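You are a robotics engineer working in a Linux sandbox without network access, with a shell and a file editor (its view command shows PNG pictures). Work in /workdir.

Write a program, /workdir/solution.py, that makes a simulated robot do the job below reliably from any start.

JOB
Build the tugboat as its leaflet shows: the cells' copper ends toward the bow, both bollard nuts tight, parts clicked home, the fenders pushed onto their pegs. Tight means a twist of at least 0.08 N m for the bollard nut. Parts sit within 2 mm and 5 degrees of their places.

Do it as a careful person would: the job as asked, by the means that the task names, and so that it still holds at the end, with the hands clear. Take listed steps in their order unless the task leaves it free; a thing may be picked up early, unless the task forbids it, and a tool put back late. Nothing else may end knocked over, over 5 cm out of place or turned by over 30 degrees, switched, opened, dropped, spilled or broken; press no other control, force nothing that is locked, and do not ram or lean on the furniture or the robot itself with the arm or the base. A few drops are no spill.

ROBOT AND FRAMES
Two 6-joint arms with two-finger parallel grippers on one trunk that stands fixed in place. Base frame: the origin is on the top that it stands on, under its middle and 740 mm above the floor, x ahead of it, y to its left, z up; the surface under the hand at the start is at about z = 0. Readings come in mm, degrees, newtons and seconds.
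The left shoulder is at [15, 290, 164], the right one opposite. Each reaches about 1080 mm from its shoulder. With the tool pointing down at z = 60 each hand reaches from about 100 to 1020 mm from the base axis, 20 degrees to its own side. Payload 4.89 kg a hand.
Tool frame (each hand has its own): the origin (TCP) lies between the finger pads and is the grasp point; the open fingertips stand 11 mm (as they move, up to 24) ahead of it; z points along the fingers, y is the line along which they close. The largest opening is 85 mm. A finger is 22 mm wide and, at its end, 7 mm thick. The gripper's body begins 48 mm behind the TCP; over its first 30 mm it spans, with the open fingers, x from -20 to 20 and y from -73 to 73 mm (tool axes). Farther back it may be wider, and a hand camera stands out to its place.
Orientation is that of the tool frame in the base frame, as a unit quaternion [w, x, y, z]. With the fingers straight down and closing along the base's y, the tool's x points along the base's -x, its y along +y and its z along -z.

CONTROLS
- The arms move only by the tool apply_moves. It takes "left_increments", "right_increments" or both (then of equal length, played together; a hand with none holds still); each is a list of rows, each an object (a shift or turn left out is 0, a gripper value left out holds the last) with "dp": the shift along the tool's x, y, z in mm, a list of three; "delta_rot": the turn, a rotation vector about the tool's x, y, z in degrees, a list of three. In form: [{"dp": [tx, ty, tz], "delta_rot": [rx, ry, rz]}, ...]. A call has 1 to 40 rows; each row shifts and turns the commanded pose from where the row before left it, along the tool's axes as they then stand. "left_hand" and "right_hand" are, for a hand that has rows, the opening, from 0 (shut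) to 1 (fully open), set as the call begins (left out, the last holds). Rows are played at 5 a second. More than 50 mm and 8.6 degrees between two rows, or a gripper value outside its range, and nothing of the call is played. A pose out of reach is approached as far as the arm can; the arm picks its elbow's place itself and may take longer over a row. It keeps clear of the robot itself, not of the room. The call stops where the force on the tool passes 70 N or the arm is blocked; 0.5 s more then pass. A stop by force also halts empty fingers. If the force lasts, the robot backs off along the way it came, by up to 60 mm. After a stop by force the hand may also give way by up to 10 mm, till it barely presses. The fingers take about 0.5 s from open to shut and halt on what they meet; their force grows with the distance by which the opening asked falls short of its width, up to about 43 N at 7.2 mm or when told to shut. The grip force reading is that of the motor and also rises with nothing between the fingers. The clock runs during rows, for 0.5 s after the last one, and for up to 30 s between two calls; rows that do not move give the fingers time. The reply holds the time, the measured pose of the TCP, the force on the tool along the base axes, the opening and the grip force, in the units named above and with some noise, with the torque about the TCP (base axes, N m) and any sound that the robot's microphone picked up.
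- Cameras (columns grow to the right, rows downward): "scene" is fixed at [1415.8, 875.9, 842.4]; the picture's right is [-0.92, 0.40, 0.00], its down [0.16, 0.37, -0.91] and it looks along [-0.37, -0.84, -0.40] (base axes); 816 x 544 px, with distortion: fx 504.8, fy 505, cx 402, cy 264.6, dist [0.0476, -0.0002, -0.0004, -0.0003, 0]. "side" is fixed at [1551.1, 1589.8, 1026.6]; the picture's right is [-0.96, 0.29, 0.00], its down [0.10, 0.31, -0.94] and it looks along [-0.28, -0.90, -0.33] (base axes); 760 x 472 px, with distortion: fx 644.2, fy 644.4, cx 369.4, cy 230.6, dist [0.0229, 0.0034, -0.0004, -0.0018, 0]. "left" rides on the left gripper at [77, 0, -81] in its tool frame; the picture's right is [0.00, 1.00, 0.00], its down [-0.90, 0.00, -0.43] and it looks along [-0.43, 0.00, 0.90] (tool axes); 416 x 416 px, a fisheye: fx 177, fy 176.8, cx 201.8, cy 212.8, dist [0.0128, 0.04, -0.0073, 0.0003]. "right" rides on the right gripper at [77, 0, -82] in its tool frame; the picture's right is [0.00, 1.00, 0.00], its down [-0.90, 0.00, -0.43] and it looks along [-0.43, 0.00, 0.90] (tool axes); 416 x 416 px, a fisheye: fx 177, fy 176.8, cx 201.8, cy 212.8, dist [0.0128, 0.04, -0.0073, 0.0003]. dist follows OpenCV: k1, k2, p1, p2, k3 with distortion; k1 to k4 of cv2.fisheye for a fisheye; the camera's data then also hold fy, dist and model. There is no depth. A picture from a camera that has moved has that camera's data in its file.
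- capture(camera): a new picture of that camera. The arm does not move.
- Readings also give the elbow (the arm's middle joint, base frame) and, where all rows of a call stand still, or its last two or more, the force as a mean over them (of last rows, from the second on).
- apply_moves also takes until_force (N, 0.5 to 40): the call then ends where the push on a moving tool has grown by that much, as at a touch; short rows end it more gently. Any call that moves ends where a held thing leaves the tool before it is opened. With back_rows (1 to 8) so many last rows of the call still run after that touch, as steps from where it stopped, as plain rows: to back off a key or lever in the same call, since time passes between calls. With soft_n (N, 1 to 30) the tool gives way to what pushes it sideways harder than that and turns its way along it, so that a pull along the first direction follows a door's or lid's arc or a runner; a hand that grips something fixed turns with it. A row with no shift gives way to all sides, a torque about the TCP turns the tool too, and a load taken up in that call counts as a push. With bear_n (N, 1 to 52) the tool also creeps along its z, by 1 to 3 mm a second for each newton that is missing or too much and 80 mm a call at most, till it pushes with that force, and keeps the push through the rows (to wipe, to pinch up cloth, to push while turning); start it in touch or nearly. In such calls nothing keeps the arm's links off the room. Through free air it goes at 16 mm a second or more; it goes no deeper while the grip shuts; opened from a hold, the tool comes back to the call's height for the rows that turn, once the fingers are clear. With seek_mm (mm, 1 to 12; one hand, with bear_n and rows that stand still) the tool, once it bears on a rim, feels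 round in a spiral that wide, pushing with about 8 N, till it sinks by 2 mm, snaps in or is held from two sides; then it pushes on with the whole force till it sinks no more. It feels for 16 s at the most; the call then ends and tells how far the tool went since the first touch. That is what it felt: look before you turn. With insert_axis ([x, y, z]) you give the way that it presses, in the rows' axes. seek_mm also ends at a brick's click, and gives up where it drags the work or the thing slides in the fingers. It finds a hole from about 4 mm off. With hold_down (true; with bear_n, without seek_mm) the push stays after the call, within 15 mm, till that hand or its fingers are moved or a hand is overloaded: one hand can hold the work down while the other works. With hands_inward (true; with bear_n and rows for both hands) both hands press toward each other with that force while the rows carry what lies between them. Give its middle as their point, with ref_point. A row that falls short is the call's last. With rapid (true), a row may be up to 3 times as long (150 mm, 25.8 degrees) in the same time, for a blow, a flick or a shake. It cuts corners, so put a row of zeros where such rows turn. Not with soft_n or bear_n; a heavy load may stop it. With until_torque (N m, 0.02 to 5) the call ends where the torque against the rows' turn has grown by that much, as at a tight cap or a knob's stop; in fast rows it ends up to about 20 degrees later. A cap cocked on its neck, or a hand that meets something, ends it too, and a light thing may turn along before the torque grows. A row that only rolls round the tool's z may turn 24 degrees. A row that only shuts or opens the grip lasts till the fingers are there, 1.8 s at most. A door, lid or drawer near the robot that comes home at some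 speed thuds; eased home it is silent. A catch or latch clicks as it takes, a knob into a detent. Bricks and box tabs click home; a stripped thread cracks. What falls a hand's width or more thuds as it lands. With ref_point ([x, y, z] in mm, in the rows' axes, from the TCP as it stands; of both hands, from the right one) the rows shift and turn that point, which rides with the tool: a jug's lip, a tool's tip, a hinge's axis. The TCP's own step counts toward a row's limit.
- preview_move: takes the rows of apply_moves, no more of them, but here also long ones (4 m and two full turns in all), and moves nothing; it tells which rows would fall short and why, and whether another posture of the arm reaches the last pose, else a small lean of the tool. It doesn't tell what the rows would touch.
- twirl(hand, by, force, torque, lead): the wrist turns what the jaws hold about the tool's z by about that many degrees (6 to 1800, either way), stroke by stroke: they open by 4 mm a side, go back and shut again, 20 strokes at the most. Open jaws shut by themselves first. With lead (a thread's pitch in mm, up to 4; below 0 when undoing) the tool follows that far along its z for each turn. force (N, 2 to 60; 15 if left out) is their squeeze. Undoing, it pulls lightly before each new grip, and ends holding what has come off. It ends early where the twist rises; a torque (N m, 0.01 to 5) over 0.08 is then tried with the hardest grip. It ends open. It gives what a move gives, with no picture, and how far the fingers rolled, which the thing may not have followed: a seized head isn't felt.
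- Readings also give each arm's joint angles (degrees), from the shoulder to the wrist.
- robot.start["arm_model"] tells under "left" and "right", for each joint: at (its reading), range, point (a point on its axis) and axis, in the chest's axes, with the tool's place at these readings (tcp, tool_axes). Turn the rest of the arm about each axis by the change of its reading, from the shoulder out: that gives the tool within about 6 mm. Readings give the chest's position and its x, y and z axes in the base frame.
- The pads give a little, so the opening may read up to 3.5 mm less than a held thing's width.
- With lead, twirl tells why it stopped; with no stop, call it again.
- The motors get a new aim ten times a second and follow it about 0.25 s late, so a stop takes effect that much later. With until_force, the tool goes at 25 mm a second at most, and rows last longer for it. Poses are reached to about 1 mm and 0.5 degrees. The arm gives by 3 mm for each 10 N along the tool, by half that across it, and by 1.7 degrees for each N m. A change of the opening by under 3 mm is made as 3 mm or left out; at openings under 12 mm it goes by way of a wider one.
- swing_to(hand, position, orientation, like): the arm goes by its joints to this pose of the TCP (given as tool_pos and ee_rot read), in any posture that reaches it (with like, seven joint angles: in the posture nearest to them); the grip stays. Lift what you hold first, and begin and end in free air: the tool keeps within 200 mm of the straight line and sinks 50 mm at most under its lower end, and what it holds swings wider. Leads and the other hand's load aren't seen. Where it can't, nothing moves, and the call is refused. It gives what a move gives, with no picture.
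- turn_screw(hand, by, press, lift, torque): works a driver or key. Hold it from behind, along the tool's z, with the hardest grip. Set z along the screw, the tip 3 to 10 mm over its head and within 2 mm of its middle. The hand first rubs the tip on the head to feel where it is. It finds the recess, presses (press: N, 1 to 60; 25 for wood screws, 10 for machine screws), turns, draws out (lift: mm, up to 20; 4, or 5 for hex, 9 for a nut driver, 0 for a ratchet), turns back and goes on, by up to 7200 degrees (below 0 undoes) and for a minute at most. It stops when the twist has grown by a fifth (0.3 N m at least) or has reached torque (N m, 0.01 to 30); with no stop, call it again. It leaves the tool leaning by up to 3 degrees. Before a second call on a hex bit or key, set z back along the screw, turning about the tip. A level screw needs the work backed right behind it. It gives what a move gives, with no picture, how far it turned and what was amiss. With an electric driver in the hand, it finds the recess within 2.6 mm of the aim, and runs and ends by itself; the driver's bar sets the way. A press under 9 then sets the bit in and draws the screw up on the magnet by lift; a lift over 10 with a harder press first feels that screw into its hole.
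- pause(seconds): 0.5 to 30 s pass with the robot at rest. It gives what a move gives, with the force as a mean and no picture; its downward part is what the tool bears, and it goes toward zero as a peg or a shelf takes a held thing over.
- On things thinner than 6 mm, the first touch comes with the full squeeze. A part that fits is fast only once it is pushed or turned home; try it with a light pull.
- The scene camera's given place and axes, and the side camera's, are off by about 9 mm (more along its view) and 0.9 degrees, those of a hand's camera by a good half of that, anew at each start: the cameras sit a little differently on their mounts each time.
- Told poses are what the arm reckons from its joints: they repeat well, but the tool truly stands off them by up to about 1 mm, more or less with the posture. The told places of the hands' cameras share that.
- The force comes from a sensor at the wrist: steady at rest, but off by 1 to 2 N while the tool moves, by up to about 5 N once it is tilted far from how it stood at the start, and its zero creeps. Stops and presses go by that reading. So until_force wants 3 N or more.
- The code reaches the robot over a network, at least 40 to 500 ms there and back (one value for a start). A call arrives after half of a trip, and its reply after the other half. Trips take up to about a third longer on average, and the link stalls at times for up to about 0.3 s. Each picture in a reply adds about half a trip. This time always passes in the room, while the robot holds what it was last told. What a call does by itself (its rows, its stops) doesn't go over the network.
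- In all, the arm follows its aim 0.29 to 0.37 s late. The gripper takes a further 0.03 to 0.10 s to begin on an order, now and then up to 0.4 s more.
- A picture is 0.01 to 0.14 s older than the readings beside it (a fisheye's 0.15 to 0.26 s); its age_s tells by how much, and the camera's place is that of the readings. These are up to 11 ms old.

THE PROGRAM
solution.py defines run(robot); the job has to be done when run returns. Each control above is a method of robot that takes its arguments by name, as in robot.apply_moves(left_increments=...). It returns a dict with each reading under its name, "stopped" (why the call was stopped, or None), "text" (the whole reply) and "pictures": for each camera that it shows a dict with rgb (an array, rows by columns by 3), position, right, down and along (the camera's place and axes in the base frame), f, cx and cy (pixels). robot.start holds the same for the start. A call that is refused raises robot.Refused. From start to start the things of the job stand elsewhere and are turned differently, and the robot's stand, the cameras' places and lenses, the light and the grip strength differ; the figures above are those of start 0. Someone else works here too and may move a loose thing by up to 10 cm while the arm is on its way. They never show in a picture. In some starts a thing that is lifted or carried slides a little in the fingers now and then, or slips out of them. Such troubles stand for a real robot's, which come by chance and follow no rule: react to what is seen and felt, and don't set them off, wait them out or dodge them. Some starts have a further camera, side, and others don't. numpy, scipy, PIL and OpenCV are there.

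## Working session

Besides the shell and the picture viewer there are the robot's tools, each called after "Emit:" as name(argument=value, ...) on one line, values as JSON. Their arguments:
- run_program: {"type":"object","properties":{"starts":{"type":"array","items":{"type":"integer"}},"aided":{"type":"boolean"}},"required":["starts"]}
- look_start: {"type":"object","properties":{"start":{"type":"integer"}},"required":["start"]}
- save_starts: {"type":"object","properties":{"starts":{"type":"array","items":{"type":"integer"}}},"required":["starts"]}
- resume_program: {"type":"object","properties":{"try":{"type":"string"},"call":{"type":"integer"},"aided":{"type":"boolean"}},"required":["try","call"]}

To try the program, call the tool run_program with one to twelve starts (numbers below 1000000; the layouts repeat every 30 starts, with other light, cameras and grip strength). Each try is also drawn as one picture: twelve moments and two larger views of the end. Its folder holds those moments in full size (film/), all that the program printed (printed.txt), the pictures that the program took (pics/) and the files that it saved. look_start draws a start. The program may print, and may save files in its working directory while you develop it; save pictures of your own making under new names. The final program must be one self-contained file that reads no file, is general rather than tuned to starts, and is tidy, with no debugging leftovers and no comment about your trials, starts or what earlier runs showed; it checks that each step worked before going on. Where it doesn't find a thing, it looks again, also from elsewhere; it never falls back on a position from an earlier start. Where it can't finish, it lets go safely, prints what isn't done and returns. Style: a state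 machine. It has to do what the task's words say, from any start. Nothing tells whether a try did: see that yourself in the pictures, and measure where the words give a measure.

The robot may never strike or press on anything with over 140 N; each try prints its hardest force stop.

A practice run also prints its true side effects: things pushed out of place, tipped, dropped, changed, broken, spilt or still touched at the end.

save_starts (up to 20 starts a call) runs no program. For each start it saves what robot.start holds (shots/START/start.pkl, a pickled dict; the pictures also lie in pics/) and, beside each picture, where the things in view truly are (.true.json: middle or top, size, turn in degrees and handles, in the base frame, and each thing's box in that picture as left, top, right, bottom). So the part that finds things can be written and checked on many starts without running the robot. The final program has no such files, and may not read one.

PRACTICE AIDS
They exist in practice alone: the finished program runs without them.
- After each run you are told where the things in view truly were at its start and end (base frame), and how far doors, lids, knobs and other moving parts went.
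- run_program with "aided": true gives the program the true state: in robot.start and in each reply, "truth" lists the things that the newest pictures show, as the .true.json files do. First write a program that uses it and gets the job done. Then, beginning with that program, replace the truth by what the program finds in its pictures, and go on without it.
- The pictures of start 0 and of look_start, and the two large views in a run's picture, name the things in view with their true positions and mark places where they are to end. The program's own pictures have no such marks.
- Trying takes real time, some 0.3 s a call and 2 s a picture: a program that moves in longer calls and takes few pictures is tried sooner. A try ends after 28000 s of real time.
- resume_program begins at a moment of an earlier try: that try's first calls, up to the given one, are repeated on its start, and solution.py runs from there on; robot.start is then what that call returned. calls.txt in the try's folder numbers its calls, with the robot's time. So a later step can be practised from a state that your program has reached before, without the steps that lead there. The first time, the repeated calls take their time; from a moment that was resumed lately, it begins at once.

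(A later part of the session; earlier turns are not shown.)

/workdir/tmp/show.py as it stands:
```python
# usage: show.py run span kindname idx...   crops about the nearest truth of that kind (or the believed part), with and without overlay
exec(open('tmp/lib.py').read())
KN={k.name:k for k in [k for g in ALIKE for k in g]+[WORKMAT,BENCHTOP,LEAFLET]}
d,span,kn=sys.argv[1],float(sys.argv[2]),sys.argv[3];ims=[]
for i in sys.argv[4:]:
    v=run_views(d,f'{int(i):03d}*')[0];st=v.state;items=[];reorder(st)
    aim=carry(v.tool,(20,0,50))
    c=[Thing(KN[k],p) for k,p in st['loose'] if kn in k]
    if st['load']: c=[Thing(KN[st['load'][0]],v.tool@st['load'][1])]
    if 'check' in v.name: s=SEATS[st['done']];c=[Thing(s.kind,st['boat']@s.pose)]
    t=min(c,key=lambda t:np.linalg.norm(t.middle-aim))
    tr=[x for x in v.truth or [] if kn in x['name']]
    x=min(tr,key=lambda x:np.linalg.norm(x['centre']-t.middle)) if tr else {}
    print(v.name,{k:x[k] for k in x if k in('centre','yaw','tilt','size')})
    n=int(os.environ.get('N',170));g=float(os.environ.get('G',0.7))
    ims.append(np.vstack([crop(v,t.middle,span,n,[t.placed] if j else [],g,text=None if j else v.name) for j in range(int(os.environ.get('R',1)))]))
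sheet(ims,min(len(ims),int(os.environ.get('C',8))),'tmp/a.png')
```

```bash
cd /workdir; export OMP_NUM_THREADS=1 OPENBLAS_NUM_THREADS=1; sed -n '/^== 0 /,/^== 1 /p' runs/026_start50/trace.txt | cut -c1-210; cat tmp/full.py; R=2 N=230 python tmp/show.py 026_start50 90 slug 50 51 52 53 54 55 56
```

```text
== 0 forward slug call 79 t114
  examine>pick v36 cpu3 slug [ 577.1 -189.3   20. ] up [-0.0, 0.0, 1.0] dtrue [-0.1 -0.7  0. ] tilt 0
    feel6 r at [ 578.  -188.9   43.7] F[ 0.8  1.5 -0.6] w32.0  
    grip 0 -> w19.7 at [ 577.7 -189.1   42.9] F[ 0.2  1.3 -0.2]
  pick>route v39 cpu1 r tilt 0 yaw -144 load [-0.4  0.  22.9] ry [  0. 180.   0.]
  align>insert v40 cpu3 r tilt 0 yaw 86 load [-0.4  0.  22.9] slip 0.33/-0.07 [-0.4 -0.  -1.9] [ 0.  -3.1  0. ] boat [457.9  -9.3] 90.0 dtrue [-0.8 -0.2 -0.4]
    feel4.0 r err [-1.4  0.1  6.8] F[1.1 0.6 0.5] w19.7 row 3 (right hand): TOUCH 
    bear30.0 r err [ 0.1 -0.9 -1. ] F[-6.5 -6.5 31.8] w19.7  
    ease r err [ 0.1 -1.  -0.8] F[2.  0.3 9.8] w19.7  
    ease r err [ 0.  -0.6 -0.8] F[2.2 1.2 3. ] w19.7  
    bear50.0 r err [ 0.3 -1.  -0.9] F[-7.7 -8.5 49.9] w19.7  
    ease r err [ 0.4 -1.1 -0.9] F[-0.6 -2.1 19.6] w19.7  
    ease r err [ 0.4 -1.1 -0.9] F[2.9 1.3 5.3] w19.7  
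  insert>check v42 cpu0 
  check>judge v42 cpu2 off [ 0.   0.  -0.8] 0.34 free [ 0.4 -0.  -1. ] ang 3 0.31 boat [459.   -7.2] 89.8 true [-0.8  0.2 -0. ]
    feel4.0 r at [459.   58.9  60.7] F[0.5 0.5 0.3] w0.0 row 5 (right hand): TOUCH 
    bear50.0 r at [459.6  59.4  60.5] F[-8.4 -5.  46.8] w0.0  
  press>check v44 cpu0 
  check>judge v44 cpu2 off [-0.1  0.  -1. ] 0.37 free [-0.4  0.1 -0.7] ang 2 0.41 boat [459.7  -6.5] 89.7 true [-1.5  0.  -0. ]
== 1 aft slug call 132 t246
exec(open('tmp/lib.py').read())
d=sys.argv[1];ims=[]
for i in sys.argv[2:]:
    v=run_views(d,f'{int(i):03d}*')[0];st=v.state;reorder(st)
    print(v.name,'boat',st['boat'][:2,3],round(heading(st['boat'][:2,0]),1),'tool',v.tool[:3,3],[(t['centre'],t['yaw']) for t in v.truth or [] if 'deck' in t['name']])
    im=overlay(v,[(boat_with(SEATS[:st['done']]).shape,st['boat'])] if os.environ.get('O') else [],1);cv2.putText(im,v.name,(2,12),0,0.42,(255,255,0),1,cv2.LINE_AA);ims.append(im)
sheet(ims,min(len(ims),int(os.environ.get('C',4))),'tmp/a.png')
v050_r_align {'centre': [461.0, 28.0, 88.0], 'size': [20.0, 20.0, 22.0], 'yaw': 172.0, 'tilt': 0}
v051_r_align {'centre': [460.0, 28.0, 40.0], 'size': [20.0, 20.0, 22.0], 'yaw': 172.0, 'tilt': 0}
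v052_r_check {'centre': [461.0, 27.0, 30.0], 'size': [20.0, 20.0, 22.0], 'yaw': 172.0, 'tilt': 23}
v053_r_check {'centre': [461.0, 27.0, 30.0], 'size': [20.0, 20.0, 22.0], 'yaw': 172.0, 'tilt': 23}
v054_r_examine {'centre': [461.0, 27.0, 30.0], 'size': [20.0, 20.0, 22.0], 'yaw': 172.0, 'tilt': 23}
v055_r_examine {'centre': [461.0, 27.0, 30.0], 'size': [20.0, 20.0, 22.0], 'yaw': 172.0, 'tilt': 23}
v056_r_examine {'centre': [461.0, 27.0, 30.0], 'size': [20.0, 20.0, 22.0], 'yaw': 172.0, 'tilt': 23}
```

View /workdir/tmp/a.png

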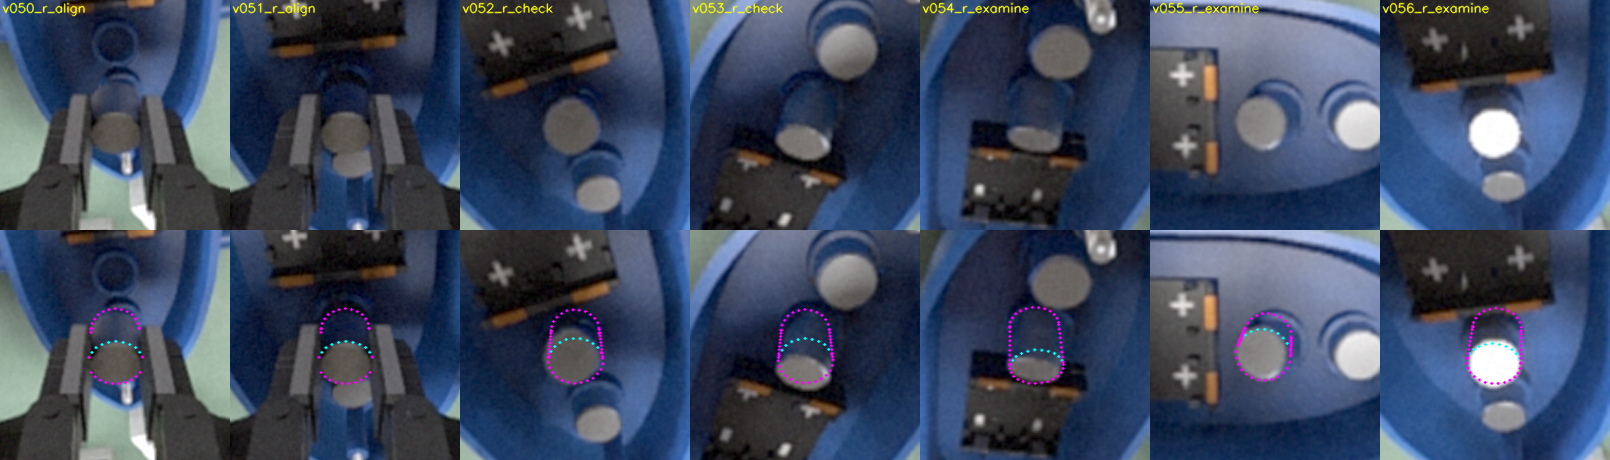

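```bash
cd /workdir; sed -n '/^== 9 /,$p' runs/026_start31/trace.txt | cut -c1-210 | head -60
```

```text
== 9 cabin call 446 t1154
  examine>pick v113 cpu5 cabin [366.2 205.1  26.8] up [0.09, 0.04, 0.99] dtrue [-0.2 -0.1 -0.8] tilt 8
    feel6 l at [367.7 201.6  39.3] F[1.9 1.1 1.5] w67.6  
    grip 0 -> w56.0 at [368.1 201.   39.8] F[1.9 1.4 0.7]
  pick>route v116 cpu0 l tilt 3 yaw -59 load [ 4.1  0.  13.2] ry [  0. 172.   0.]
  align>insert v117 cpu1 l tilt 8 yaw 85 load [ 4.1 -0.  13.2] slip 0.23/0.21 [-0.9  0.   5.4] [-0.  -4.8 -0. ] boat [ 467.9 -115.4] 85.5 dtrue [0.1 0.3 4.5]
    feel4.0 l err [0.5 0.5 7. ] F[2.  1.2 2.4] w56.0 row 4 (left hand): TOUCH 
    bear30.0 l err [ 0.2 -0.3  4.8] F[-0.5  7.  29.2] w56.0  
    ease l err [ 0.2 -0.3  5. ] F[ 2.7  4.6 14.1] w56.0  
    ease l err [0.2 0.1 5.8] F[2.7 0.5 7.6] w56.0  
    ease l err [0.2 0.2 6.1] F[ 4.  -0.4  3.9] w56.0  
    bear30.0seek l err [-3.8  2.4  5.1] F[-0.3  0.2 10.1] w56.0  {'the left tool went since the first touch': [-2.6, -3.6, -0.6]}
    ease l err [-3.9  2.4  5.4] F[ 0.4 -0.6  6.4] w56.0  
    bear50.0 l err [-4.3  1.6  1. ] F[-6.6  5.7 49.6] w56.0  
    ease l err [-4.3  1.6  1. ] F[ 2.1 -0.8 19.7] w56.0  
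    ease l err [-4.3  1.7  1.1] F[ 1.6 -0.9  9.9] w56.0  
    ease l err [-4.1  2.   1.1] F[ 1.9 -1.3  5.3] w56.0  
  insert>check v119 cpu0 
  check>judge v119 cpu1 off [-0.  -0.  -0.5] 0.57 free [-0.1 -0.  -0.5] ang 1 0.58 boat [ 464.5 -120.2] 81.9 true [ 0.3  0.2 -0.1]
    feel4.0 r at [ 466.6 -107.3  114.7] F[1.  1.4 0.9] w0.0 row 7 (right hand): TOUCH 
    bear50.0 r at [ 467.1 -107.2  114.3] F[-9.8  0.5 48.8] w0.0  
  press>check v121 cpu0 
  check>judge v121 cpu1 off [-0.1 -0.1 -1. ] 0.56 free [-0.2 -0.2 -1. ] ang 0 0.56 boat [ 464.7 -120.3] 81.8 true [ 0.4  0.5 -0.1]
== 10 smokestack call 499 t1267
  examine>pick v123 cpu2 smokestack [586.9  52.2  31. ] up [-0.0, -0.0, 1.0] dtrue [-0.9  0.8 -0. ] tilt 0
    feel6 r at [586.2  52.5  44.1] F[ 0.6  1.7 -0.3] w38.0  
    grip 0 -> w25.6 at [587.   52.2  44.9] F[ 0.5  1.4 -0.6]
  pick>route v126 cpu1 r tilt 0 yaw 173 load [-0.3  0.  13.9] ry [180.   0.   0.]
  align>insert v127 cpu2 r tilt 0 yaw 143 load [-0.3  0.  13.9] slip -0.00/0.94 [-0.8  0.   0.8] [ 0.  -1.8  0. ] boat [ 465.6 -120.6] 81.9 dtrue [-0.7 -0.3 -0.9]
    feel4.0 r err [0.5 0.3 5.5] F[1.  1.1 0.2] w25.6 row 4 (right hand): TOUCH 
    bear30.0 r err [ 0.6 -0.2  5.2] F[-5.8 -1.9 29.5] w25.6  
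    ease r err [ 0.5 -0.2  5.3] F[-0.6  3.1  9.9] w25.6  
    ease r err [ 0.4 -0.2  5.3] F[0.6 3.2 4.9] w25.6  
    bear50.0 r err [ 0.5 -0.7  3.4] F[-7.  -1.6 48.8] w25.6  
    ease r err [ 0.5 -0.8  3.5] F[ 0.   1.5 16.9] w25.6  
    ease r err [ 0.4 -0.8  3.5] F[2.4 2.  6.9] w25.6  
    ease r err [0.1 0.  3.7] F[1.8 1.7 2.4] w25.6  
  insert>check v129 cpu0 
  check>judge v129 cpu1 off [-0.2  0.1  4.8] 0.83 free [-1.   0.4  4.9] ang 1 0.87 boat [ 465.8 -120.2] 81.9 true [-0.1  1.   5.9]
    feel4.0 r at [ 464.3 -132.4  158.8] F[0.5 1.6 0.9] w0.0 row 4 (right hand): TOUCH 
    bear50.0 r at [ 464.8 -132.1  158.3] F[-8.9 -0.1 48.7] w0.0  
  press>check v131 cpu0 
  check>judge v131 cpu1 off [-0.2  0.1  4.6] 0.84 free [-1.   0.4  5.1] ang 1 0.85 boat [ 466.5 -119.9] 81.9 true [-0.3  0.7  5.9]
    feel4.0 r at [ 465.7 -132.6  158.8] F[0.9 1.  0.6] w0.0 row 4 (right hand): TOUCH 
    bear50.0 r at [ 466.  -132.5  158.3] F[-9.1 -1.  50.9] w0.0  
  press>check v133 cpu0 
  check>judge v133 cpu1 off [-0.1  0.1  4.9] 0.83 free [-0.8  0.4  5. ] ang 1 0.86 boat [ 467.3 -119.7] 82.0 true [0.5 0.5 5.9]
    feel6 r at [ 464.5 -132.6  124.8] F[ 0.8  1.3 -0.2] w38.4  
    grip 0 -> w26.0 at [ 465.1 -133.7  124.9] F[ 0.5  1.7 -0.4]
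  pick>route v135 cpu0 r tilt 1 yaw 57 load [-0.1  0.  12.8] ry [180.   0.   0.]
  align>insert v136 cpu2 r tilt 0 yaw 137 load [-0.1  0.  12.8] slip 0.02/0.89 [-0.8 -0.   0.3] [ 0.  -2.5 -0. ] boat [ 467.9 -119.7] 82.0 dtrue [-0.8 -0.  -1.3]
    feel4.0 r err [-0.  -0.   4.9] F[0.6 1.6 0.4] w26.0 row 5 (right hand): TOUCH 
    bear30.0 r err [ 0.3 -0.3  4.7] F[-3.2 -2.6 29.2] w26.0  
    ease r err [ 0.4 -0.3  4.8] F[ 1.2 -0.6  9.7] w26.0  
    ease r err [0.6 0.1 4.9] F[0.2 1.1 2.5] w26.0  
    bear50.0 r err [ 1.1 -0.8  4.5] F[-7.7 -2.  50.9] w26.0  
    ease r err [ 1.1 -0.7  4.6] F[ 0.4  1.9 16.4] w26.0  
    ease r err [ 1.  -0.   4.4] F[1.9 2.4 4.5] w26.0  
  insert>check v138 cpu0 
  check>judge v138 cpu1 off [-0.   0.2  5. ] 0.86 free [-0.3  0.6  5.3] ang 1 0.87 boat [ 468.2 -118.9] 81.9 true [0.5 1.4 5.9]
```

```bash
cd /workdir; sed -n '/^== 4 /,$p' runs/026_start35/trace.txt | cut -c1-230 | head -60
```

```text
== 4 motor call 298 t576
  examine>pick v85 cpu5 motor [ 509.6 -176.3   17. ] up [0.0, -0.0, 1.0] dtrue [-0.6  1.3 -0. ] tilt 0
    feel6 r at [ 509.7 -172.5   41.3] F[-0.1 -0.2  0.7] w32.0  
    grip 0 -> w20.1 at [ 509.5 -172.2   41.2] F[ 0.1 -0.1  0.4]
  pick>route v88 cpu1 r tilt 1 yaw -84 load [-4.   0.  24.2] ry [180.   0.  -0.]
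    go r at [461.  -82.4  66.3] F[-0.3 -0.3  1. ] w0.0 row 5 (right hand): the held thing left the tool; the commanded pose is now the measured one 
  align TROUBLE Slipped('the motor slipped out of the fingers') t616 v89
  recover>hunt v90 cpu0 
  hunt>examine v90 cpu5 motor [ 306.  -155.6    7.9] up [0.1, -0.35, 0.93] dtrue [154.   70.6  23.1] tilt 7
  examine>pick v94 cpu3 motor [ 296.5 -144.     5.8] up [-0.07, -0.03, 1.0] dtrue [163.5  59.   25.2] tilt 7
  pick>clear_part v96 cpu4 
  clear_part TROUBLE Trouble('no way to take the motor') t636 v96
  recover>choose v96 cpu0 
== 4 motor call 335 t645
  examine>choose v96 cpu2 nut [ 267.  -131.8   72.5] up [-0.31, 0.09, -0.95] dtrue [217.  422.8 -54.5] tilt 0
== 4 motor call 339 t652
  survey>choose v98 cpu37 
== 4 motor call 376 t688
  examine>pick v116 cpu4 motor [ 461.2 -232.3   20.3] up [-0.17, -0.15, 0.97] dtrue [ -1.2 147.3  10.7] tilt 7
  pick>examine v119 cpu5 
  examine>hunt v120 cpu2 motor [ 444.4 -246.8   27.5] up [0.01, 0.06, 1.0] dtrue [ 15.6 161.8   3.5] tilt 7
  hunt>examine v123 cpu6 motor [ 304.2 -132.9    6.4] up [0.05, 0.32, 0.94] dtrue [155.8  47.9  24.6] tilt 7
  examine>choose v127 cpu2 stack ring [ 272.9 -136.4   69.6] up [-0.99, -0.07, 0.08]
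== 4 motor call 404 t773
  survey>choose v129 cpu31 
== 4 motor call 441 t811
  survey>choose v147 cpu36 
== 4 motor call 478 t875
  survey>choose v165 cpu37 
== 4 motor call 515 t940
  examine>pick v183 cpu4 motor [ 446.6 -266.9   22. ] up [-0.17, 0.01, 0.99] dtrue [ 13.4 181.9   9. ] tilt 7
  pick>examine v186 cpu1 
  examine>choose v187 cpu3 fender [ 459.8 -266.5   27.1] up [-1.0, -0.0, -0.0] dtrue [-0.8  0.5 -0.1] tilt 90
== 4 motor call 531 t1002
  survey>choose v190 cpu32 
== 4 motor call 569 t1041
  survey>choose v208 cpu36 
== 4 motor call 606 t1105
  set_down>None v226 cpu0 
    feel4.0 l at [249.1 235.9 136.3] F[-0.6  1.1  1.9] w0.0  
    feel25 l at [247.9 168.2 136.5] F[-0.4  1.7  1. ] w0.0  
  put_leaflet_back>None v226 cpu0 leaflet [309.4 -52.4] -0.3
  withdraw>None v228 cpu0 
```

```bash
cd /workdir; export OMP_NUM_THREADS=1 OPENBLAS_NUM_THREADS=1; R=2 N=230 G=2 python tmp/show.py 026_start31 130 cabin 113 114 115 116 117 119 120; sed -n 128,280p src/40_find.py
```

```text
v113_l_examine {'centre': [366.0, 205.0, 26.0], 'size': [84.0, 56.0, 40.0], 'yaw': 121.0, 'tilt': 8}
v114_l_examine {'centre': [366.0, 205.0, 26.0], 'size': [84.0, 56.0, 40.0], 'yaw': 121.0, 'tilt': 8}
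v115_l_examine {'centre': [366.0, 205.0, 26.0], 'size': [84.0, 56.0, 40.0], 'yaw': 121.0, 'tilt': 8}
v116_l_pick {'centre': [366.0, 205.0, 26.0], 'size': [84.0, 56.0, 40.0], 'yaw': 121.0, 'tilt': 8}
v117_l_align {'centre': [469.0, -105.0, 133.0], 'size': [84.0, 56.0, 40.0], 'yaw': -95.0, 'tilt': 3}
v119_r_check {'centre': [466.0, -108.0, 75.0], 'size': [84.0, 56.0, 40.0], 'yaw': -97.0, 'tilt': 0}
v120_r_check {'centre': [466.0, -108.0, 75.0], 'size': [84.0, 56.0, 40.0], 'yaw': -97.0, 'tilt': 0}
def rate(kind, pose, views, others):
    """What the pictures say for a part that lies so, and that as a share of the most they could."""
    total, most = scores(kind.shape, pose, views, others=others)
    middle = carry(pose, kind.shape.middle[None])
    buried = any(shape.distance(carry(inverse(place), middle))[0] < 0 for shape, place in others)
    total = total[0] - most * (unrest(kind, others)(pose, np.zeros((1, 6)))[0] + buried)
    return total, total / (most + 20)


def polish(kind, pose, views, others, rough=1.0):
    spread = rough * np.array([2.5, 2.5, 2.5, 8, 8, 8]) * np.repeat([1, min(1, 25 / kind.shape.radius)], 3)
    return climb(kind.shape, pose, views, spread, others, cost=unrest(kind, others))


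def guesses(kind, spot, views, others, kept):
    """Unlike poses in which a part may lie at a spot, each drawn onto the pictures."""
    reach = 6 + 0.3 * min(kind.shape.radius, 50)
    ticks = np.linspace(-reach, reach, 9)
    steps = np.array(list(itertools.product(ticks, ticks, (0,), (0,), (0,), (-10, 0, 10))))
    around = spot + np.insert(circle((0, 0), 0.6 * kind.shape.radius, 8), 2, 0, axis=1)
    levels = np.unique(np.round(np.quantile(ground(around, others)[0], (0.15, 0.85)) / 4.5) * 4.5)
    trials = []
    for rest, level in itertools.product(restings(kind), levels):
        pose = shift(*spot[:2], level) @ rest
        total, _ = scores(kind.shape, pose, views[:3], steps, others)
        trials.append((total.max(), nudge(pose, steps[total.argmax()], carry(pose, kind.shape.middle))))
    picked = []
    for _, pose in sorted(trials, key=lambda trial: -trial[0]):
        if len(picked) < kept and all(mismatch(kind, pose, other) > 25 for other in picked):
            picked.append(pose)
    return [polish(kind, pose, views, others) for pose in picked]


def identify(kind, spot, views, others, expected):
    """The pose in which a part best explains the pictures of a spot, with its rating."""
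    poses = guesses(kind, spot, views, others, 4)
    poses += [polish(kind, thing.pose, views, others) for thing in expected if thing.kind is kind]
    pose = max(poses, key=lambda pose: rate(kind, pose, views, others)[0])
    pose = polish(kind, pose, views, others, 0.6)
    return *rate(kind, pose, views, others), pose


def recognise(kinds, spot, views, others, *expected):
    """For each of some kinds, the thing that explains the pictures of a spot, and its share against its rivals."""
    finds = [(identify(kind, spot, views, others, expected), kind) for kind in kinds]
    top = max(1, *(total for (total, _, _), _ in finds))
    return [(share * max(total / top, 0) ** 2, Thing(kind, pose)) for (total, share, pose), kind in finds]


def scrutinise(thing, views, others):
    """How a thing lies, from close views: its edges have to fit and its faces to be evenly coloured."""
    kind = thing.kind
    poses = [polish(kind, pose, views, others, 0.6) for pose in guesses(kind, thing.middle * (1, 1, 0), views, others, 14)]
    poses.append(thing.pose)
    totals = np.array([rate(kind, pose, views, others)[0] for pose in poses])
    blotches = np.array([blotchiness(kind.shape, pose, views, thing.middle, 1.4 * kind.shape.radius, others)
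                         for pose in poses])
    return poses[np.argmax(totals / totals.max() - 5 * blotches / len(views))]


def search(wanted, patch, others):
    """The likeliest things on a patch, up to the wanted number of each kind."""
    finds, tried = [], []

    def best(least):
        things = []
        for share, thing in sorted(finds, key=lambda find: -find[0]):
            room = sum(other.kind is thing.kind for other in things) < wanted[thing.kind]
            if share > least and room and not any(thing.overlaps(other) for other in things):
                things.append(thing)
        return things

    total = sum(wanted.values())
    ranked = itertools.zip_longest(*(patch.spots(kind, 2 * total + 4, others) for kind in wanted))
    for spot in (spot for rank in ranked for spot in rank if spot is not None):
        views = nearest(patch.views, spot, 4)
        if len(best(1.8 * SURE)) < total and len(views) > 1 and all(np.linalg.norm(spot - s) > 12 for s in tried):
            tried.append(spot)
            finds += recognise(wanted, spot, views, others)
    return best(0.3 * SURE)


def take_stock(wanted, patch, mat, others):
    """Search the rack, then group by group, so that each find explains its part of the pictures."""
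    racked = []
    for slot in RACK:
        views = nearest(patch.views, (mat @ slot)[:3, 3], 4)
        pose = climb(FENDER.shape, mat @ slot, views, (1, 1, 1, 3, 3, 3), others)
        racked.append((rate(FENDER, pose, views, others)[1], pose))
    racked = sorted(racked, key=lambda find: -find[0])[:wanted[FENDER]]
    things = [Thing(FENDER, pose) for share, pose in racked if share > SURE]
    wanted = wanted - Counter({FENDER: len(things)})
    for group in ALIKE:
        known = others + [thing.placed for thing in things]
        things += search({kind: wanted[kind] for kind in group if wanted[kind]}, patch, known)
    return things


def level_out(thing, views, others):
    """The exact pose of a thing. One that lies nearly flat on level ground lies quite flat."""
    kind, pose = thing.kind, fit(thing.kind.shape, thing.pose, views, (1, 1, 1, 3, 3, 3), others)
    points = carry(pose, kind.shape.corners)
    levels, _ = ground(points, others)
    for guise, down in itertools.product(guises(kind, pose), unit(np.array(kind.downs, float))):
        below = guise[:3, :3] @ down
        if angle(below, -EZ) < 4.5 and np.ptp(levels) < 1 and abs(points[:, 2].min() - levels[0]) < 2.5:
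            pose = nudge(guise, np.r_[0, 0, 0, np.degrees(np.cross(below, -EZ))], thing.middle)
            pose = raised(pose, levels[0] - carry(pose, kind.shape.corners)[:, 2].min())
            return fit(kind.shape, pose, views, (1, 1, 0.1, 0.1, 0.1, 3), others)
    return pose


def balance(views, mat):
    """Learn a camera's colour cast from the green of the mat."""
    points = carry(mat, [(x, y, 0) for x in range(-140, 141, 10) for y in range(-300, 301, 10)])
    colours = np.concatenate([sample(view.smooth, view.pixels(points[view.shows(points)])) for view in views])
    tints = colours / (colours.mean(1, keepdims=True) + 1)
    tint = np.median(tints, axis=0)
    tint = np.median(tints[np.linalg.norm(tints - tint, axis=1) < 0.1], axis=0)
    views[0].camera.cast = tint / tint.mean() / MAT_TINT
    for view in views:
        vars(view).pop("colours", None)


def find_boat(kind, patch, others):
    """The pose of the boat, which stands level on the mat somewhere on a patch, or None."""
    steps = np.array(list(itertools.product(range(-40, 41, 10), range(-40, 41, 10), (0,), (0,), (0,), (-10, 0, 10))))
    shape, trials, views = kind.shape, [], patch.views
    for spot, yaw in itertools.product(patch.spots(kind, 3, others), range(0, 360, 30)):
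        pose = shift(*spot[:2], MAT_TOP) @ turn(EZ, yaw)
        total, _ = scores(shape, pose, views, steps, others)
        trials.append((total.max(), nudge(pose, steps[total.argmax()], carry(pose, shape.middle))))
    finds = []
    for _, pose in sorted(trials, key=lambda trial: -trial[0])[:4]:
        for reach in (15, 6):
            pose = climb(shape, pose, views, reach * np.array([1, 1, 0, 0, 0, 0.4]), others)
        total, most = scores(shape, pose, views, others=others)
        finds.append((total[0], total[0] > 0.42 * most, pose))
    _, sure, pose = max(finds, key=lambda find: find[0], default=(0, False, None))
    return pose if sure else None


def find_fixtures(hull, views):
    """The poses of the bench's front edge, the mat and the leaflet, sought round the hull."""
    others = [(HULL.shape, hull)]
    x, y = hull[:2, 3]
    for kind, pose, spread in ((WORKMAT, shift(x + 62, y, MAT_TOP), (20, 20, 0, 0, 0, 2)),
                               (BENCHTOP, shift(x + 260, y), (40, 0, 0, 0, 0, 2)),
                               (LEAFLET, shift(x - 135, y / 2), (20, 50, 0, 0, 0, 4))):
        for rough in (1, 1, 0.4):
            pose = climb(kind.shape, pose, views, rough * np.array(spread), others)
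        others.append((kind.shape, pose))
    return others
```

View /workdir/tmp/a.png

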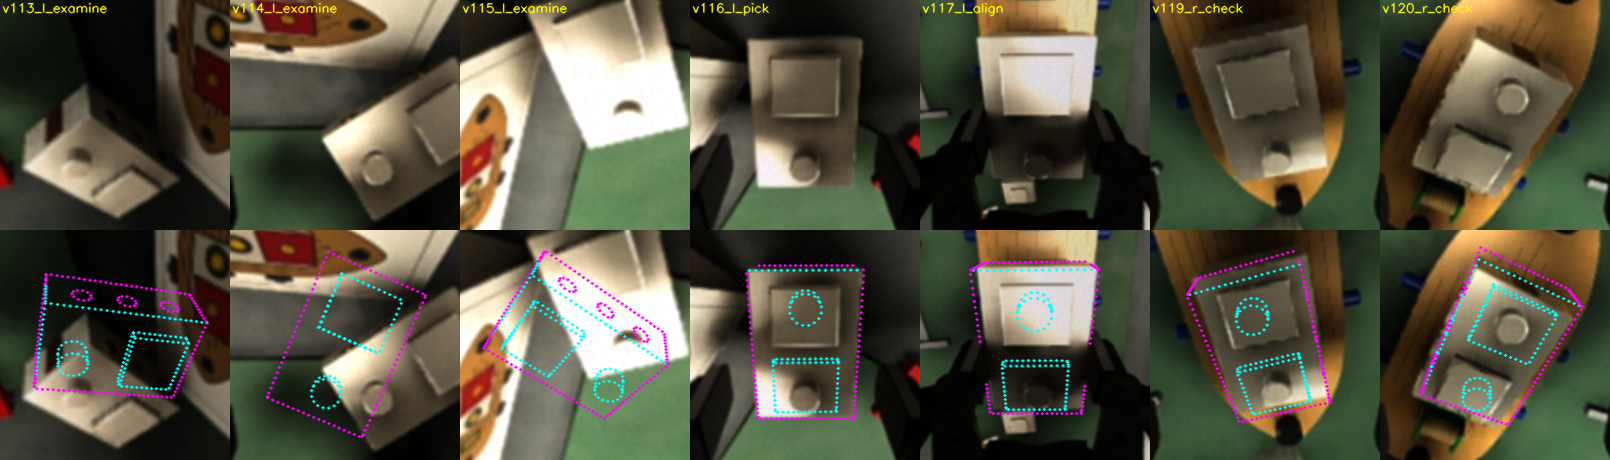

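```bash
cd /workdir; export OMP_NUM_THREADS=1 OPENBLAS_NUM_THREADS=1; python tmp/full.py 026_start35 89 90 91 92 93 94 95 116 >/dev/null; cat src/30_view.py | sed -n 1,260p
```

```text
# ---------------------------------------------------------------------------------------------
# Pictures, and fitting shapes to them
# ---------------------------------------------------------------------------------------------

# How the paints look under neutral light. A colour is given by its redness, its yellowness and its
# brightness against the surroundings; a paint by streaks: share, both ends, spread of tint and light.
LOOKS = {
    MAT: [(0.85, (-0.14, 0.09, -0.05), (-0.16, 0.09, 0.05), 0.018, 0.12),
          (0.15, (-0.09, 0.16, -0.1), (-0.2, 0.08, -0.3), 0.03, 0.25)],
    BENCH: [(0.7, (-0.01, 0.04, -0.05), (-0.02, 0.02, 0.08), 0.017, 0.12),
            (0.3, (-0.02, 0, -0.05), (0.08, 0.17, 0), 0.025, 0.18)],
    WHITE: [(0.5, (0, 0.05, 0.2), (0, 0, 0.9), 0.025, 0.2),
            (0.5, (0.06, 0.12, 0.3), (-0.05, 0.12, -0.3), 0.03, 0.2)],
    BLACK: [(0.6, (0.06, 0.07, -1.1), (0.02, 0.03, -0.5), 0.025, 0.35),
            (0.3, (-0.07, 0.08, -1.4), (-0.03, 0.07, -0.3), 0.08, 0.2),
            (0.15, (0.03, 0.05, -0.4), (0, 0.02, 0.5), 0.025, 0.3)],
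    YELLOW: [(0.8, (0, 0.35, 0.3), (0.32, 1.11, -0.2), 0.045, 0.32),
             (0.2, (-0.02, 0.08, 0.6), (0, 0.35, 0.3), 0.04, 0.3)],
    RED: [(1, (0.33, 0.22, -0.1), (1.37, 0.66, -0.12), 0.04, 0.3)],
    GREEN: [(1, (-0.3, 0.15, -0.09), (-0.75, 0.22, -0.35), 0.055, 0.3)],
    COPPER: [(1, (0.08, 0.28, -0.1), (0.64, 0.92, -0.36), 0.057, 0.33)],
    TAN: [(0.3, (0, 0, 0.55), (0, 0.2, 0.25), 0.03, 0.2),
          (0.7, (-0.04, 0.17, 0.2), (0.35, 0.6, -0.05), 0.03, 0.25)],
    STEEL: [(0.4, (0, 0, 0.9), (0.05, 0.1, 0), 0.03, 0.25),
            (0.6, (-0.19, 0.09, -0.65), (0.03, 0.05, -0.2), 0.035, 0.25)],
    BLUE: [(1, (-0.03, -0.2, 0.3), (-0.5, -1.17, -0.54), 0.045, 0.35)],
    CREAM: [(1, (-0.01, 0.04, 0.7), (0.02, 0.22, -0.3), 0.04, 0.2)],
    GREY: [(1, (0.01, 0.02, 0.6), (0.02, 0.04, -0.2), 0.025, 0.25)],
    WOOD: [(1, (0.2, 0.2, 0.1), (0.9, 0.7, -0.2), 0.15, 0.35)],
}
MAT_TINT = np.array([0.95, 1.11, 0.94])
COLOUR_AXES = (np.linspace(-1.5, 2.0, 141), np.linspace(-1.6, 1.3, 88), np.linspace(-1.8, 1.2, 16))


def streak(colours, start, end, tint, light):
    """The density, at these colours, of a paint that lies between two colours."""
    spread = np.array([tint, tint, light])
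    way, off = np.subtract(end, start) / spread, (colours - start) / spread
    off = off - np.clip(off @ way / (way @ way), 0, 1)[:, None] * way
    return (1 + (off ** 2).sum(1) / 6) ** -4.5 / spread.prod() / (1 + np.linalg.norm(way) / 2.7)


@functools.lru_cache(maxsize=None)
def densities():
    """For each paint, how common each colour is on it."""
    grid = np.stack(np.meshgrid(*COLOUR_AXES, indexing="ij"), -1).reshape(-1, 3)
    table = np.full((NOTHING + 1, len(grid)), 0.02, np.float32)
    for paint, streaks in LOOKS.items():
        table[paint] += sum(share * streak(grid, *rest) for share, *rest in streaks)
    table[ANY], table[NOTHING] = table[WHITE:ANY].max(0), table[:ANY].mean(0)
    return table


def sample(image, uv):
    """Bilinear values of an image at any array of pixel places."""
    flat = np.asarray(uv, np.float32).reshape(-1, 2)
    count = len(flat)
    rows = np.resize(flat, (count // 1024 + 1, 1024, 2)) if count else np.zeros((1, 1, 2), np.float32)
    values = cv2.remap(image, rows, None, cv2.INTER_LINEAR, borderMode=cv2.BORDER_REPLICATE)
    return values.reshape(-1, *image.shape[2:])[:count].reshape(*np.shape(uv)[:-1], *image.shape[2:])


def sureness(strength):
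    return strength ** 2 / (strength ** 2 + 0.07 ** 2)


@dataclass(eq=False)
class Camera:
    """What has been learnt about a hand camera: how it sits on its mount, and its colour cast."""
    mount: np.ndarray = field(default_factory=lambda: np.eye(4))
    cast: np.ndarray = field(default_factory=lambda: np.ones(3))


class View:
    """A picture from a hand camera, with the place it was taken from."""

    FIELD = 63.0
    WAYS = 8

    def __init__(self, picture, camera, tool, opening):
        self.rgb = np.asarray(picture["rgb"], np.uint8)
        self.focal = np.array([picture["f"], picture["fy"]])
        self.centre = np.array([picture["cx"], picture["cy"]])
        self.bend = np.array(picture["dist"], float)
        self.told = shift(*picture["position"])
        axes = np.column_stack([picture[key] for key in ("right", "down", "along")])
        self.told[:3, :3] = Rotation.from_matrix(axes).as_matrix()
        self.camera, self.tool, self.opening = camera, tool, round(min(opening, WIDEST))
        self.smooth = cv2.GaussianBlur(self.rgb.astype(np.float32), (0, 0), 0.6)
        self.level = cv2.GaussianBlur(self.smooth.mean(2), (0, 0), 2.0) + 25
        self.carried = [(gripper(self.opening, 0.5), tool)]
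        self.layers, self.drawn = {}, None

    @property
    def pose(self):
        return self.told @ self.camera.mount

    @property
    def eye(self):
        return self.pose[:3, 3]

    def _bent(self, theta):
        k, t2 = self.bend, theta * theta
        return theta * (1 + t2 * (k[0] + t2 * (k[1] + t2 * (k[2] + t2 * k[3]))))

    def pixels(self, points):
        pose = self.pose
        local = (points - pose[:3, 3]) @ pose[:3, :3]
        out = np.maximum(np.hypot(local[..., 0], local[..., 1]), 1e-9)
        scale = self._bent(np.minimum(np.arctan2(out, local[..., 2]), 1.6)) / out
        return local[..., :2] * scale[..., None] * self.focal + self.centre

    def flow(self, points):
        """The pixels of points, and how these move with each axis of space."""
        uv = self.pixels(points + np.vstack([np.zeros(3), 0.2 * np.eye(3)])[:, None])
        return uv[0], ((uv[1:] - uv[0]) / 0.2).transpose(1, 2, 0)

    def shows(self, points):
        """Which points lie in the lens's field and are not behind the gripper."""
        pose = self.pose
        inside = unit(points - pose[:3, 3]) @ pose[:3, 2] > np.cos(np.radians(self.FIELD))
        inside[inside] = ~hidden(points[inside], pose[:3, 3], *self.carried[0])
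        return inside

    def features(self):
        """Redness, yellowness and brightness against the surroundings, for each pixel."""
        whiteness = np.clip((self.smooth.min(2, keepdims=True) - 215) / 35, 0, 1)
        rgb = self.smooth / (self.camera.cast.astype(np.float32) ** (1 - whiteness))
        grey = rgb.mean(2) + 8
        small = cv2.resize(np.minimum(grey, 255).astype(np.uint8), None, fx=0.25, fy=0.25)
        around = cv2.resize(cv2.medianBlur(small, 21), grey.shape[::-1])
        brightness = np.log(grey / np.maximum(around, 8)) + 0.35 * whiteness[..., 0] ** 2
        red, green, blue = rgb.transpose(2, 0, 1)
        return (red - green) / grey, ((red + green) / 2 - blue) / grey, brightness

    def colours(self):
        """Each pixel's column in the table of densities."""
        index = 0
        for values, axis in zip(self.features(), COLOUR_AXES):
            cell = np.clip(np.rint((values - axis[0]) / (axis[1] - axis[0])), 0, len(axis) - 1)
            index = index * len(axis) + cell.astype(np.int32)
        return index.ravel()

    def ridges(self):
        """For each of a few directions and each pixel, how surely an edge is crossed there."""
        du, dv = (cv2.Sobel(self.smooth, cv2.CV_32F, *d, scale=0.125) for d in ((1, 0), (0, 1)))
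        uu, uv, vv = ((a * b).sum(2) for a, b in ((du, du), (du, dv), (dv, dv)))
        maps = []
        for c, s in circle((0, 0), 1, 2 * self.WAYS)[:self.WAYS].astype(np.float32):
            over = np.maximum(c * c * uu + 2 * c * s * uv + s * s * vv, 0)
            steep = np.sqrt(over) - 0.8 * np.sqrt(np.maximum(uu + vv - over, 0))
            maps.append((255 * sureness(np.maximum(steep, 0) / self.level)).astype(np.uint8).ravel())
        return np.array(maps)

    def rays(self):
        """The directions, in the camera's frame, of every other pixel of every other row."""
        v, u = np.mgrid[:self.level.shape[0]:2, :self.level.shape[1]:2] + 0.5
        flat = (np.column_stack([u.ravel(), v.ravel()]) - self.centre) / self.focal
        thetas = np.linspace(0, 1.5, 100)
        theta = np.interp(np.linalg.norm(flat, axis=1), self._bent(thetas), thetas)[:, None]
        return np.hstack([unit(flat) * np.sin(theta), np.cos(theta)]).astype(np.float32)

    def backdrop(self, others):
        """For each pixel, how far off the known (shape, pose) pairs are, and their paint."""
        others = [*others, *self.carried]
        keys = [(shape, (inverse(pose) @ self.pose).tobytes()) for shape, pose in others]
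        if self.drawn is None or self.drawn[0] != keys:
            depths, paints = np.full(len(self.rays), np.inf, np.float32), np.full(len(self.rays), NOTHING, np.uint8)
            for key, (shape, pose) in zip(keys, others):
                if key not in self.layers:
                    depth, paint = sight(np.zeros(3), self.rays, [(shape, inverse(self.pose) @ pose)])
                    met = np.flatnonzero(np.isfinite(depth)).astype(np.int32)
                    self.layers[key] = met, depth[met].astype(np.float32), paint[met].astype(np.uint8)
                met, depth, paint = self.layers[key]
                first = depth < depths[met]
                depths[met[first]], paints[met[first]] = depth[first], paint[first]
            rows, columns = self.level.shape
            self.drawn = keys, *(a.reshape(rows // 2, columns // 2).repeat(2, 0).repeat(2, 1).ravel()
                                 for a in (depths, paints))
        return self.drawn[1:]

    def sees(self, points, others):
        """Which points are shown and not behind any of the known things."""
        depths = self.backdrop(others)[0][self.cells(self.pixels(points))]
        return self.shows(points) & (depths > np.linalg.norm(points - self.eye, axis=1) - 4)

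    def odds(self, paints, cells, others):
        """How much the pixels speak for these paints rather than for what is known to be there."""
        table, colours = densities(), self.colours[cells]
        otherwise = 0.7 * table[self.backdrop(others)[1][cells], colours] + 0.3 * table[NOTHING, colours]
        return np.log(np.minimum(table[paints, colours] / otherwise, 12) + 0.1)

    def bare(self, others):
        """Which pixels should show nothing but plain mat or bench."""
        paints = self.backdrop(others)[1].reshape(self.level.shape)
        return ((cv2.morphologyEx(paints, cv2.MORPH_GRADIENT, np.ones((7, 7))) == 0) & (paints <= BENCH)).ravel()

    def cells(self, uv):
        """Flat indices of the nearest pixels."""
        rows, columns = self.level.shape
        whole = (uv + 0.5).astype(np.int32)
        return np.clip(whole[..., 1], 0, rows - 1) * columns + np.clip(whole[..., 0], 0, columns - 1)

    def find_edges(self, uv, across, reach):
        """How far along its normal the picture's edge lies from each pixel, and how sure that is."""
        steps = np.arange(-reach - 1.5, reach + 1.6, 0.5)
        places = uv[:, None] + across[:, None] * steps[:, None]
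        beside = np.column_stack([across[:, 1], -across[:, 0]])[:, None]
        left, middle, right = (sample(self.smooth, places + k * beside) for k in (-1, 0, 1))
        profile = (left + 2 * middle + right) / 4
        over = np.linalg.norm(profile[:, 4:] - profile[:, :-4], axis=-1) / 2
        steep = np.maximum(over - 0.3 * np.linalg.norm(right - left, axis=-1)[:, 2:-2], 0)
        peak = (steep[:, 1:-1] >= steep[:, :-2]) & (steep[:, 1:-1] > steep[:, 2:])
        strength = steep[:, 1:-1] / sample(self.level, uv)[:, None]
        merit = peak * np.sqrt(strength) * np.exp(-0.5 * (steps[3:-3] / (0.7 * reach)) ** 2)
        best, rows = merit.argmax(1), np.arange(len(uv))
        before, at, after = (steep[rows, best + k] for k in range(3))
        fine = 0.5 * (before - after) / np.minimum(before - 2 * at + after, -1e-6)
        return steps[best + 3] + 0.5 * np.clip(fine, -1, 1), peak[rows, best] * sureness(strength[rows, best])


def sight(eye, rays, others):
    """How far each ray goes before it meets one of some (shape, pose) pairs, and the paint there."""
    depths, paints = np.full(len(rays), np.inf), np.full(len(rays), NOTHING)
    for shape, pose in others:
        middle = carry(pose, shape.middle) - eye
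        near = np.flatnonzero(middle @ middle - np.maximum(rays @ middle, 0) ** 2 < shape.radius ** 2)
        if len(near):
            depth, paint = shape.cast(carry(inverse(pose), eye), rays[near] @ pose[:3, :3])
            first = depth < depths[near]
            depths[near[first]], paints[near[first]] = depth[first], paint[first]
    return depths, paints


def hidden(points, eye, shape, pose):
    return sight(eye, unit(points - eye), [(shape, pose)])[0] < np.linalg.norm(points - eye, axis=1) - 1.5


class Outline:
    """The edge points of a placed shape that a view shows."""

    def __init__(self, shape, pose, view, others=()):
        eye = carry(inverse(pose), view.eye)
        points, ways = shape.edges(eye)
        beside = np.cross(ways, unit(points - eye))
        both_sides = points + 0.45 * unit(beside) * np.array([1, -1])[:, None, None]
        depth, paints = (a.reshape(2, -1) for a in shape.cast(eye, unit(both_sides.reshape(-1, 3) - eye)))
        seen = depth.max(0) > np.linalg.norm(points - eye, axis=1) - 0.7
        seen &= np.linalg.norm(beside, axis=1) > 0.25
        seen[seen] = view.sees(carry(pose, points[seen]), others)
        self.index = np.flatnonzero(seen)
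        self.points = carry(pose, points[seen])
        self.uv, self.flow = view.flow(self.points)
        way = np.einsum("nij,nj->ni", self.flow, ways[seen] @ pose[:3, :3].T)
        self.length = np.linalg.norm(way, axis=1) * shape.spacing
        self.across = unit(way[:, ::-1] * (1, -1))
```

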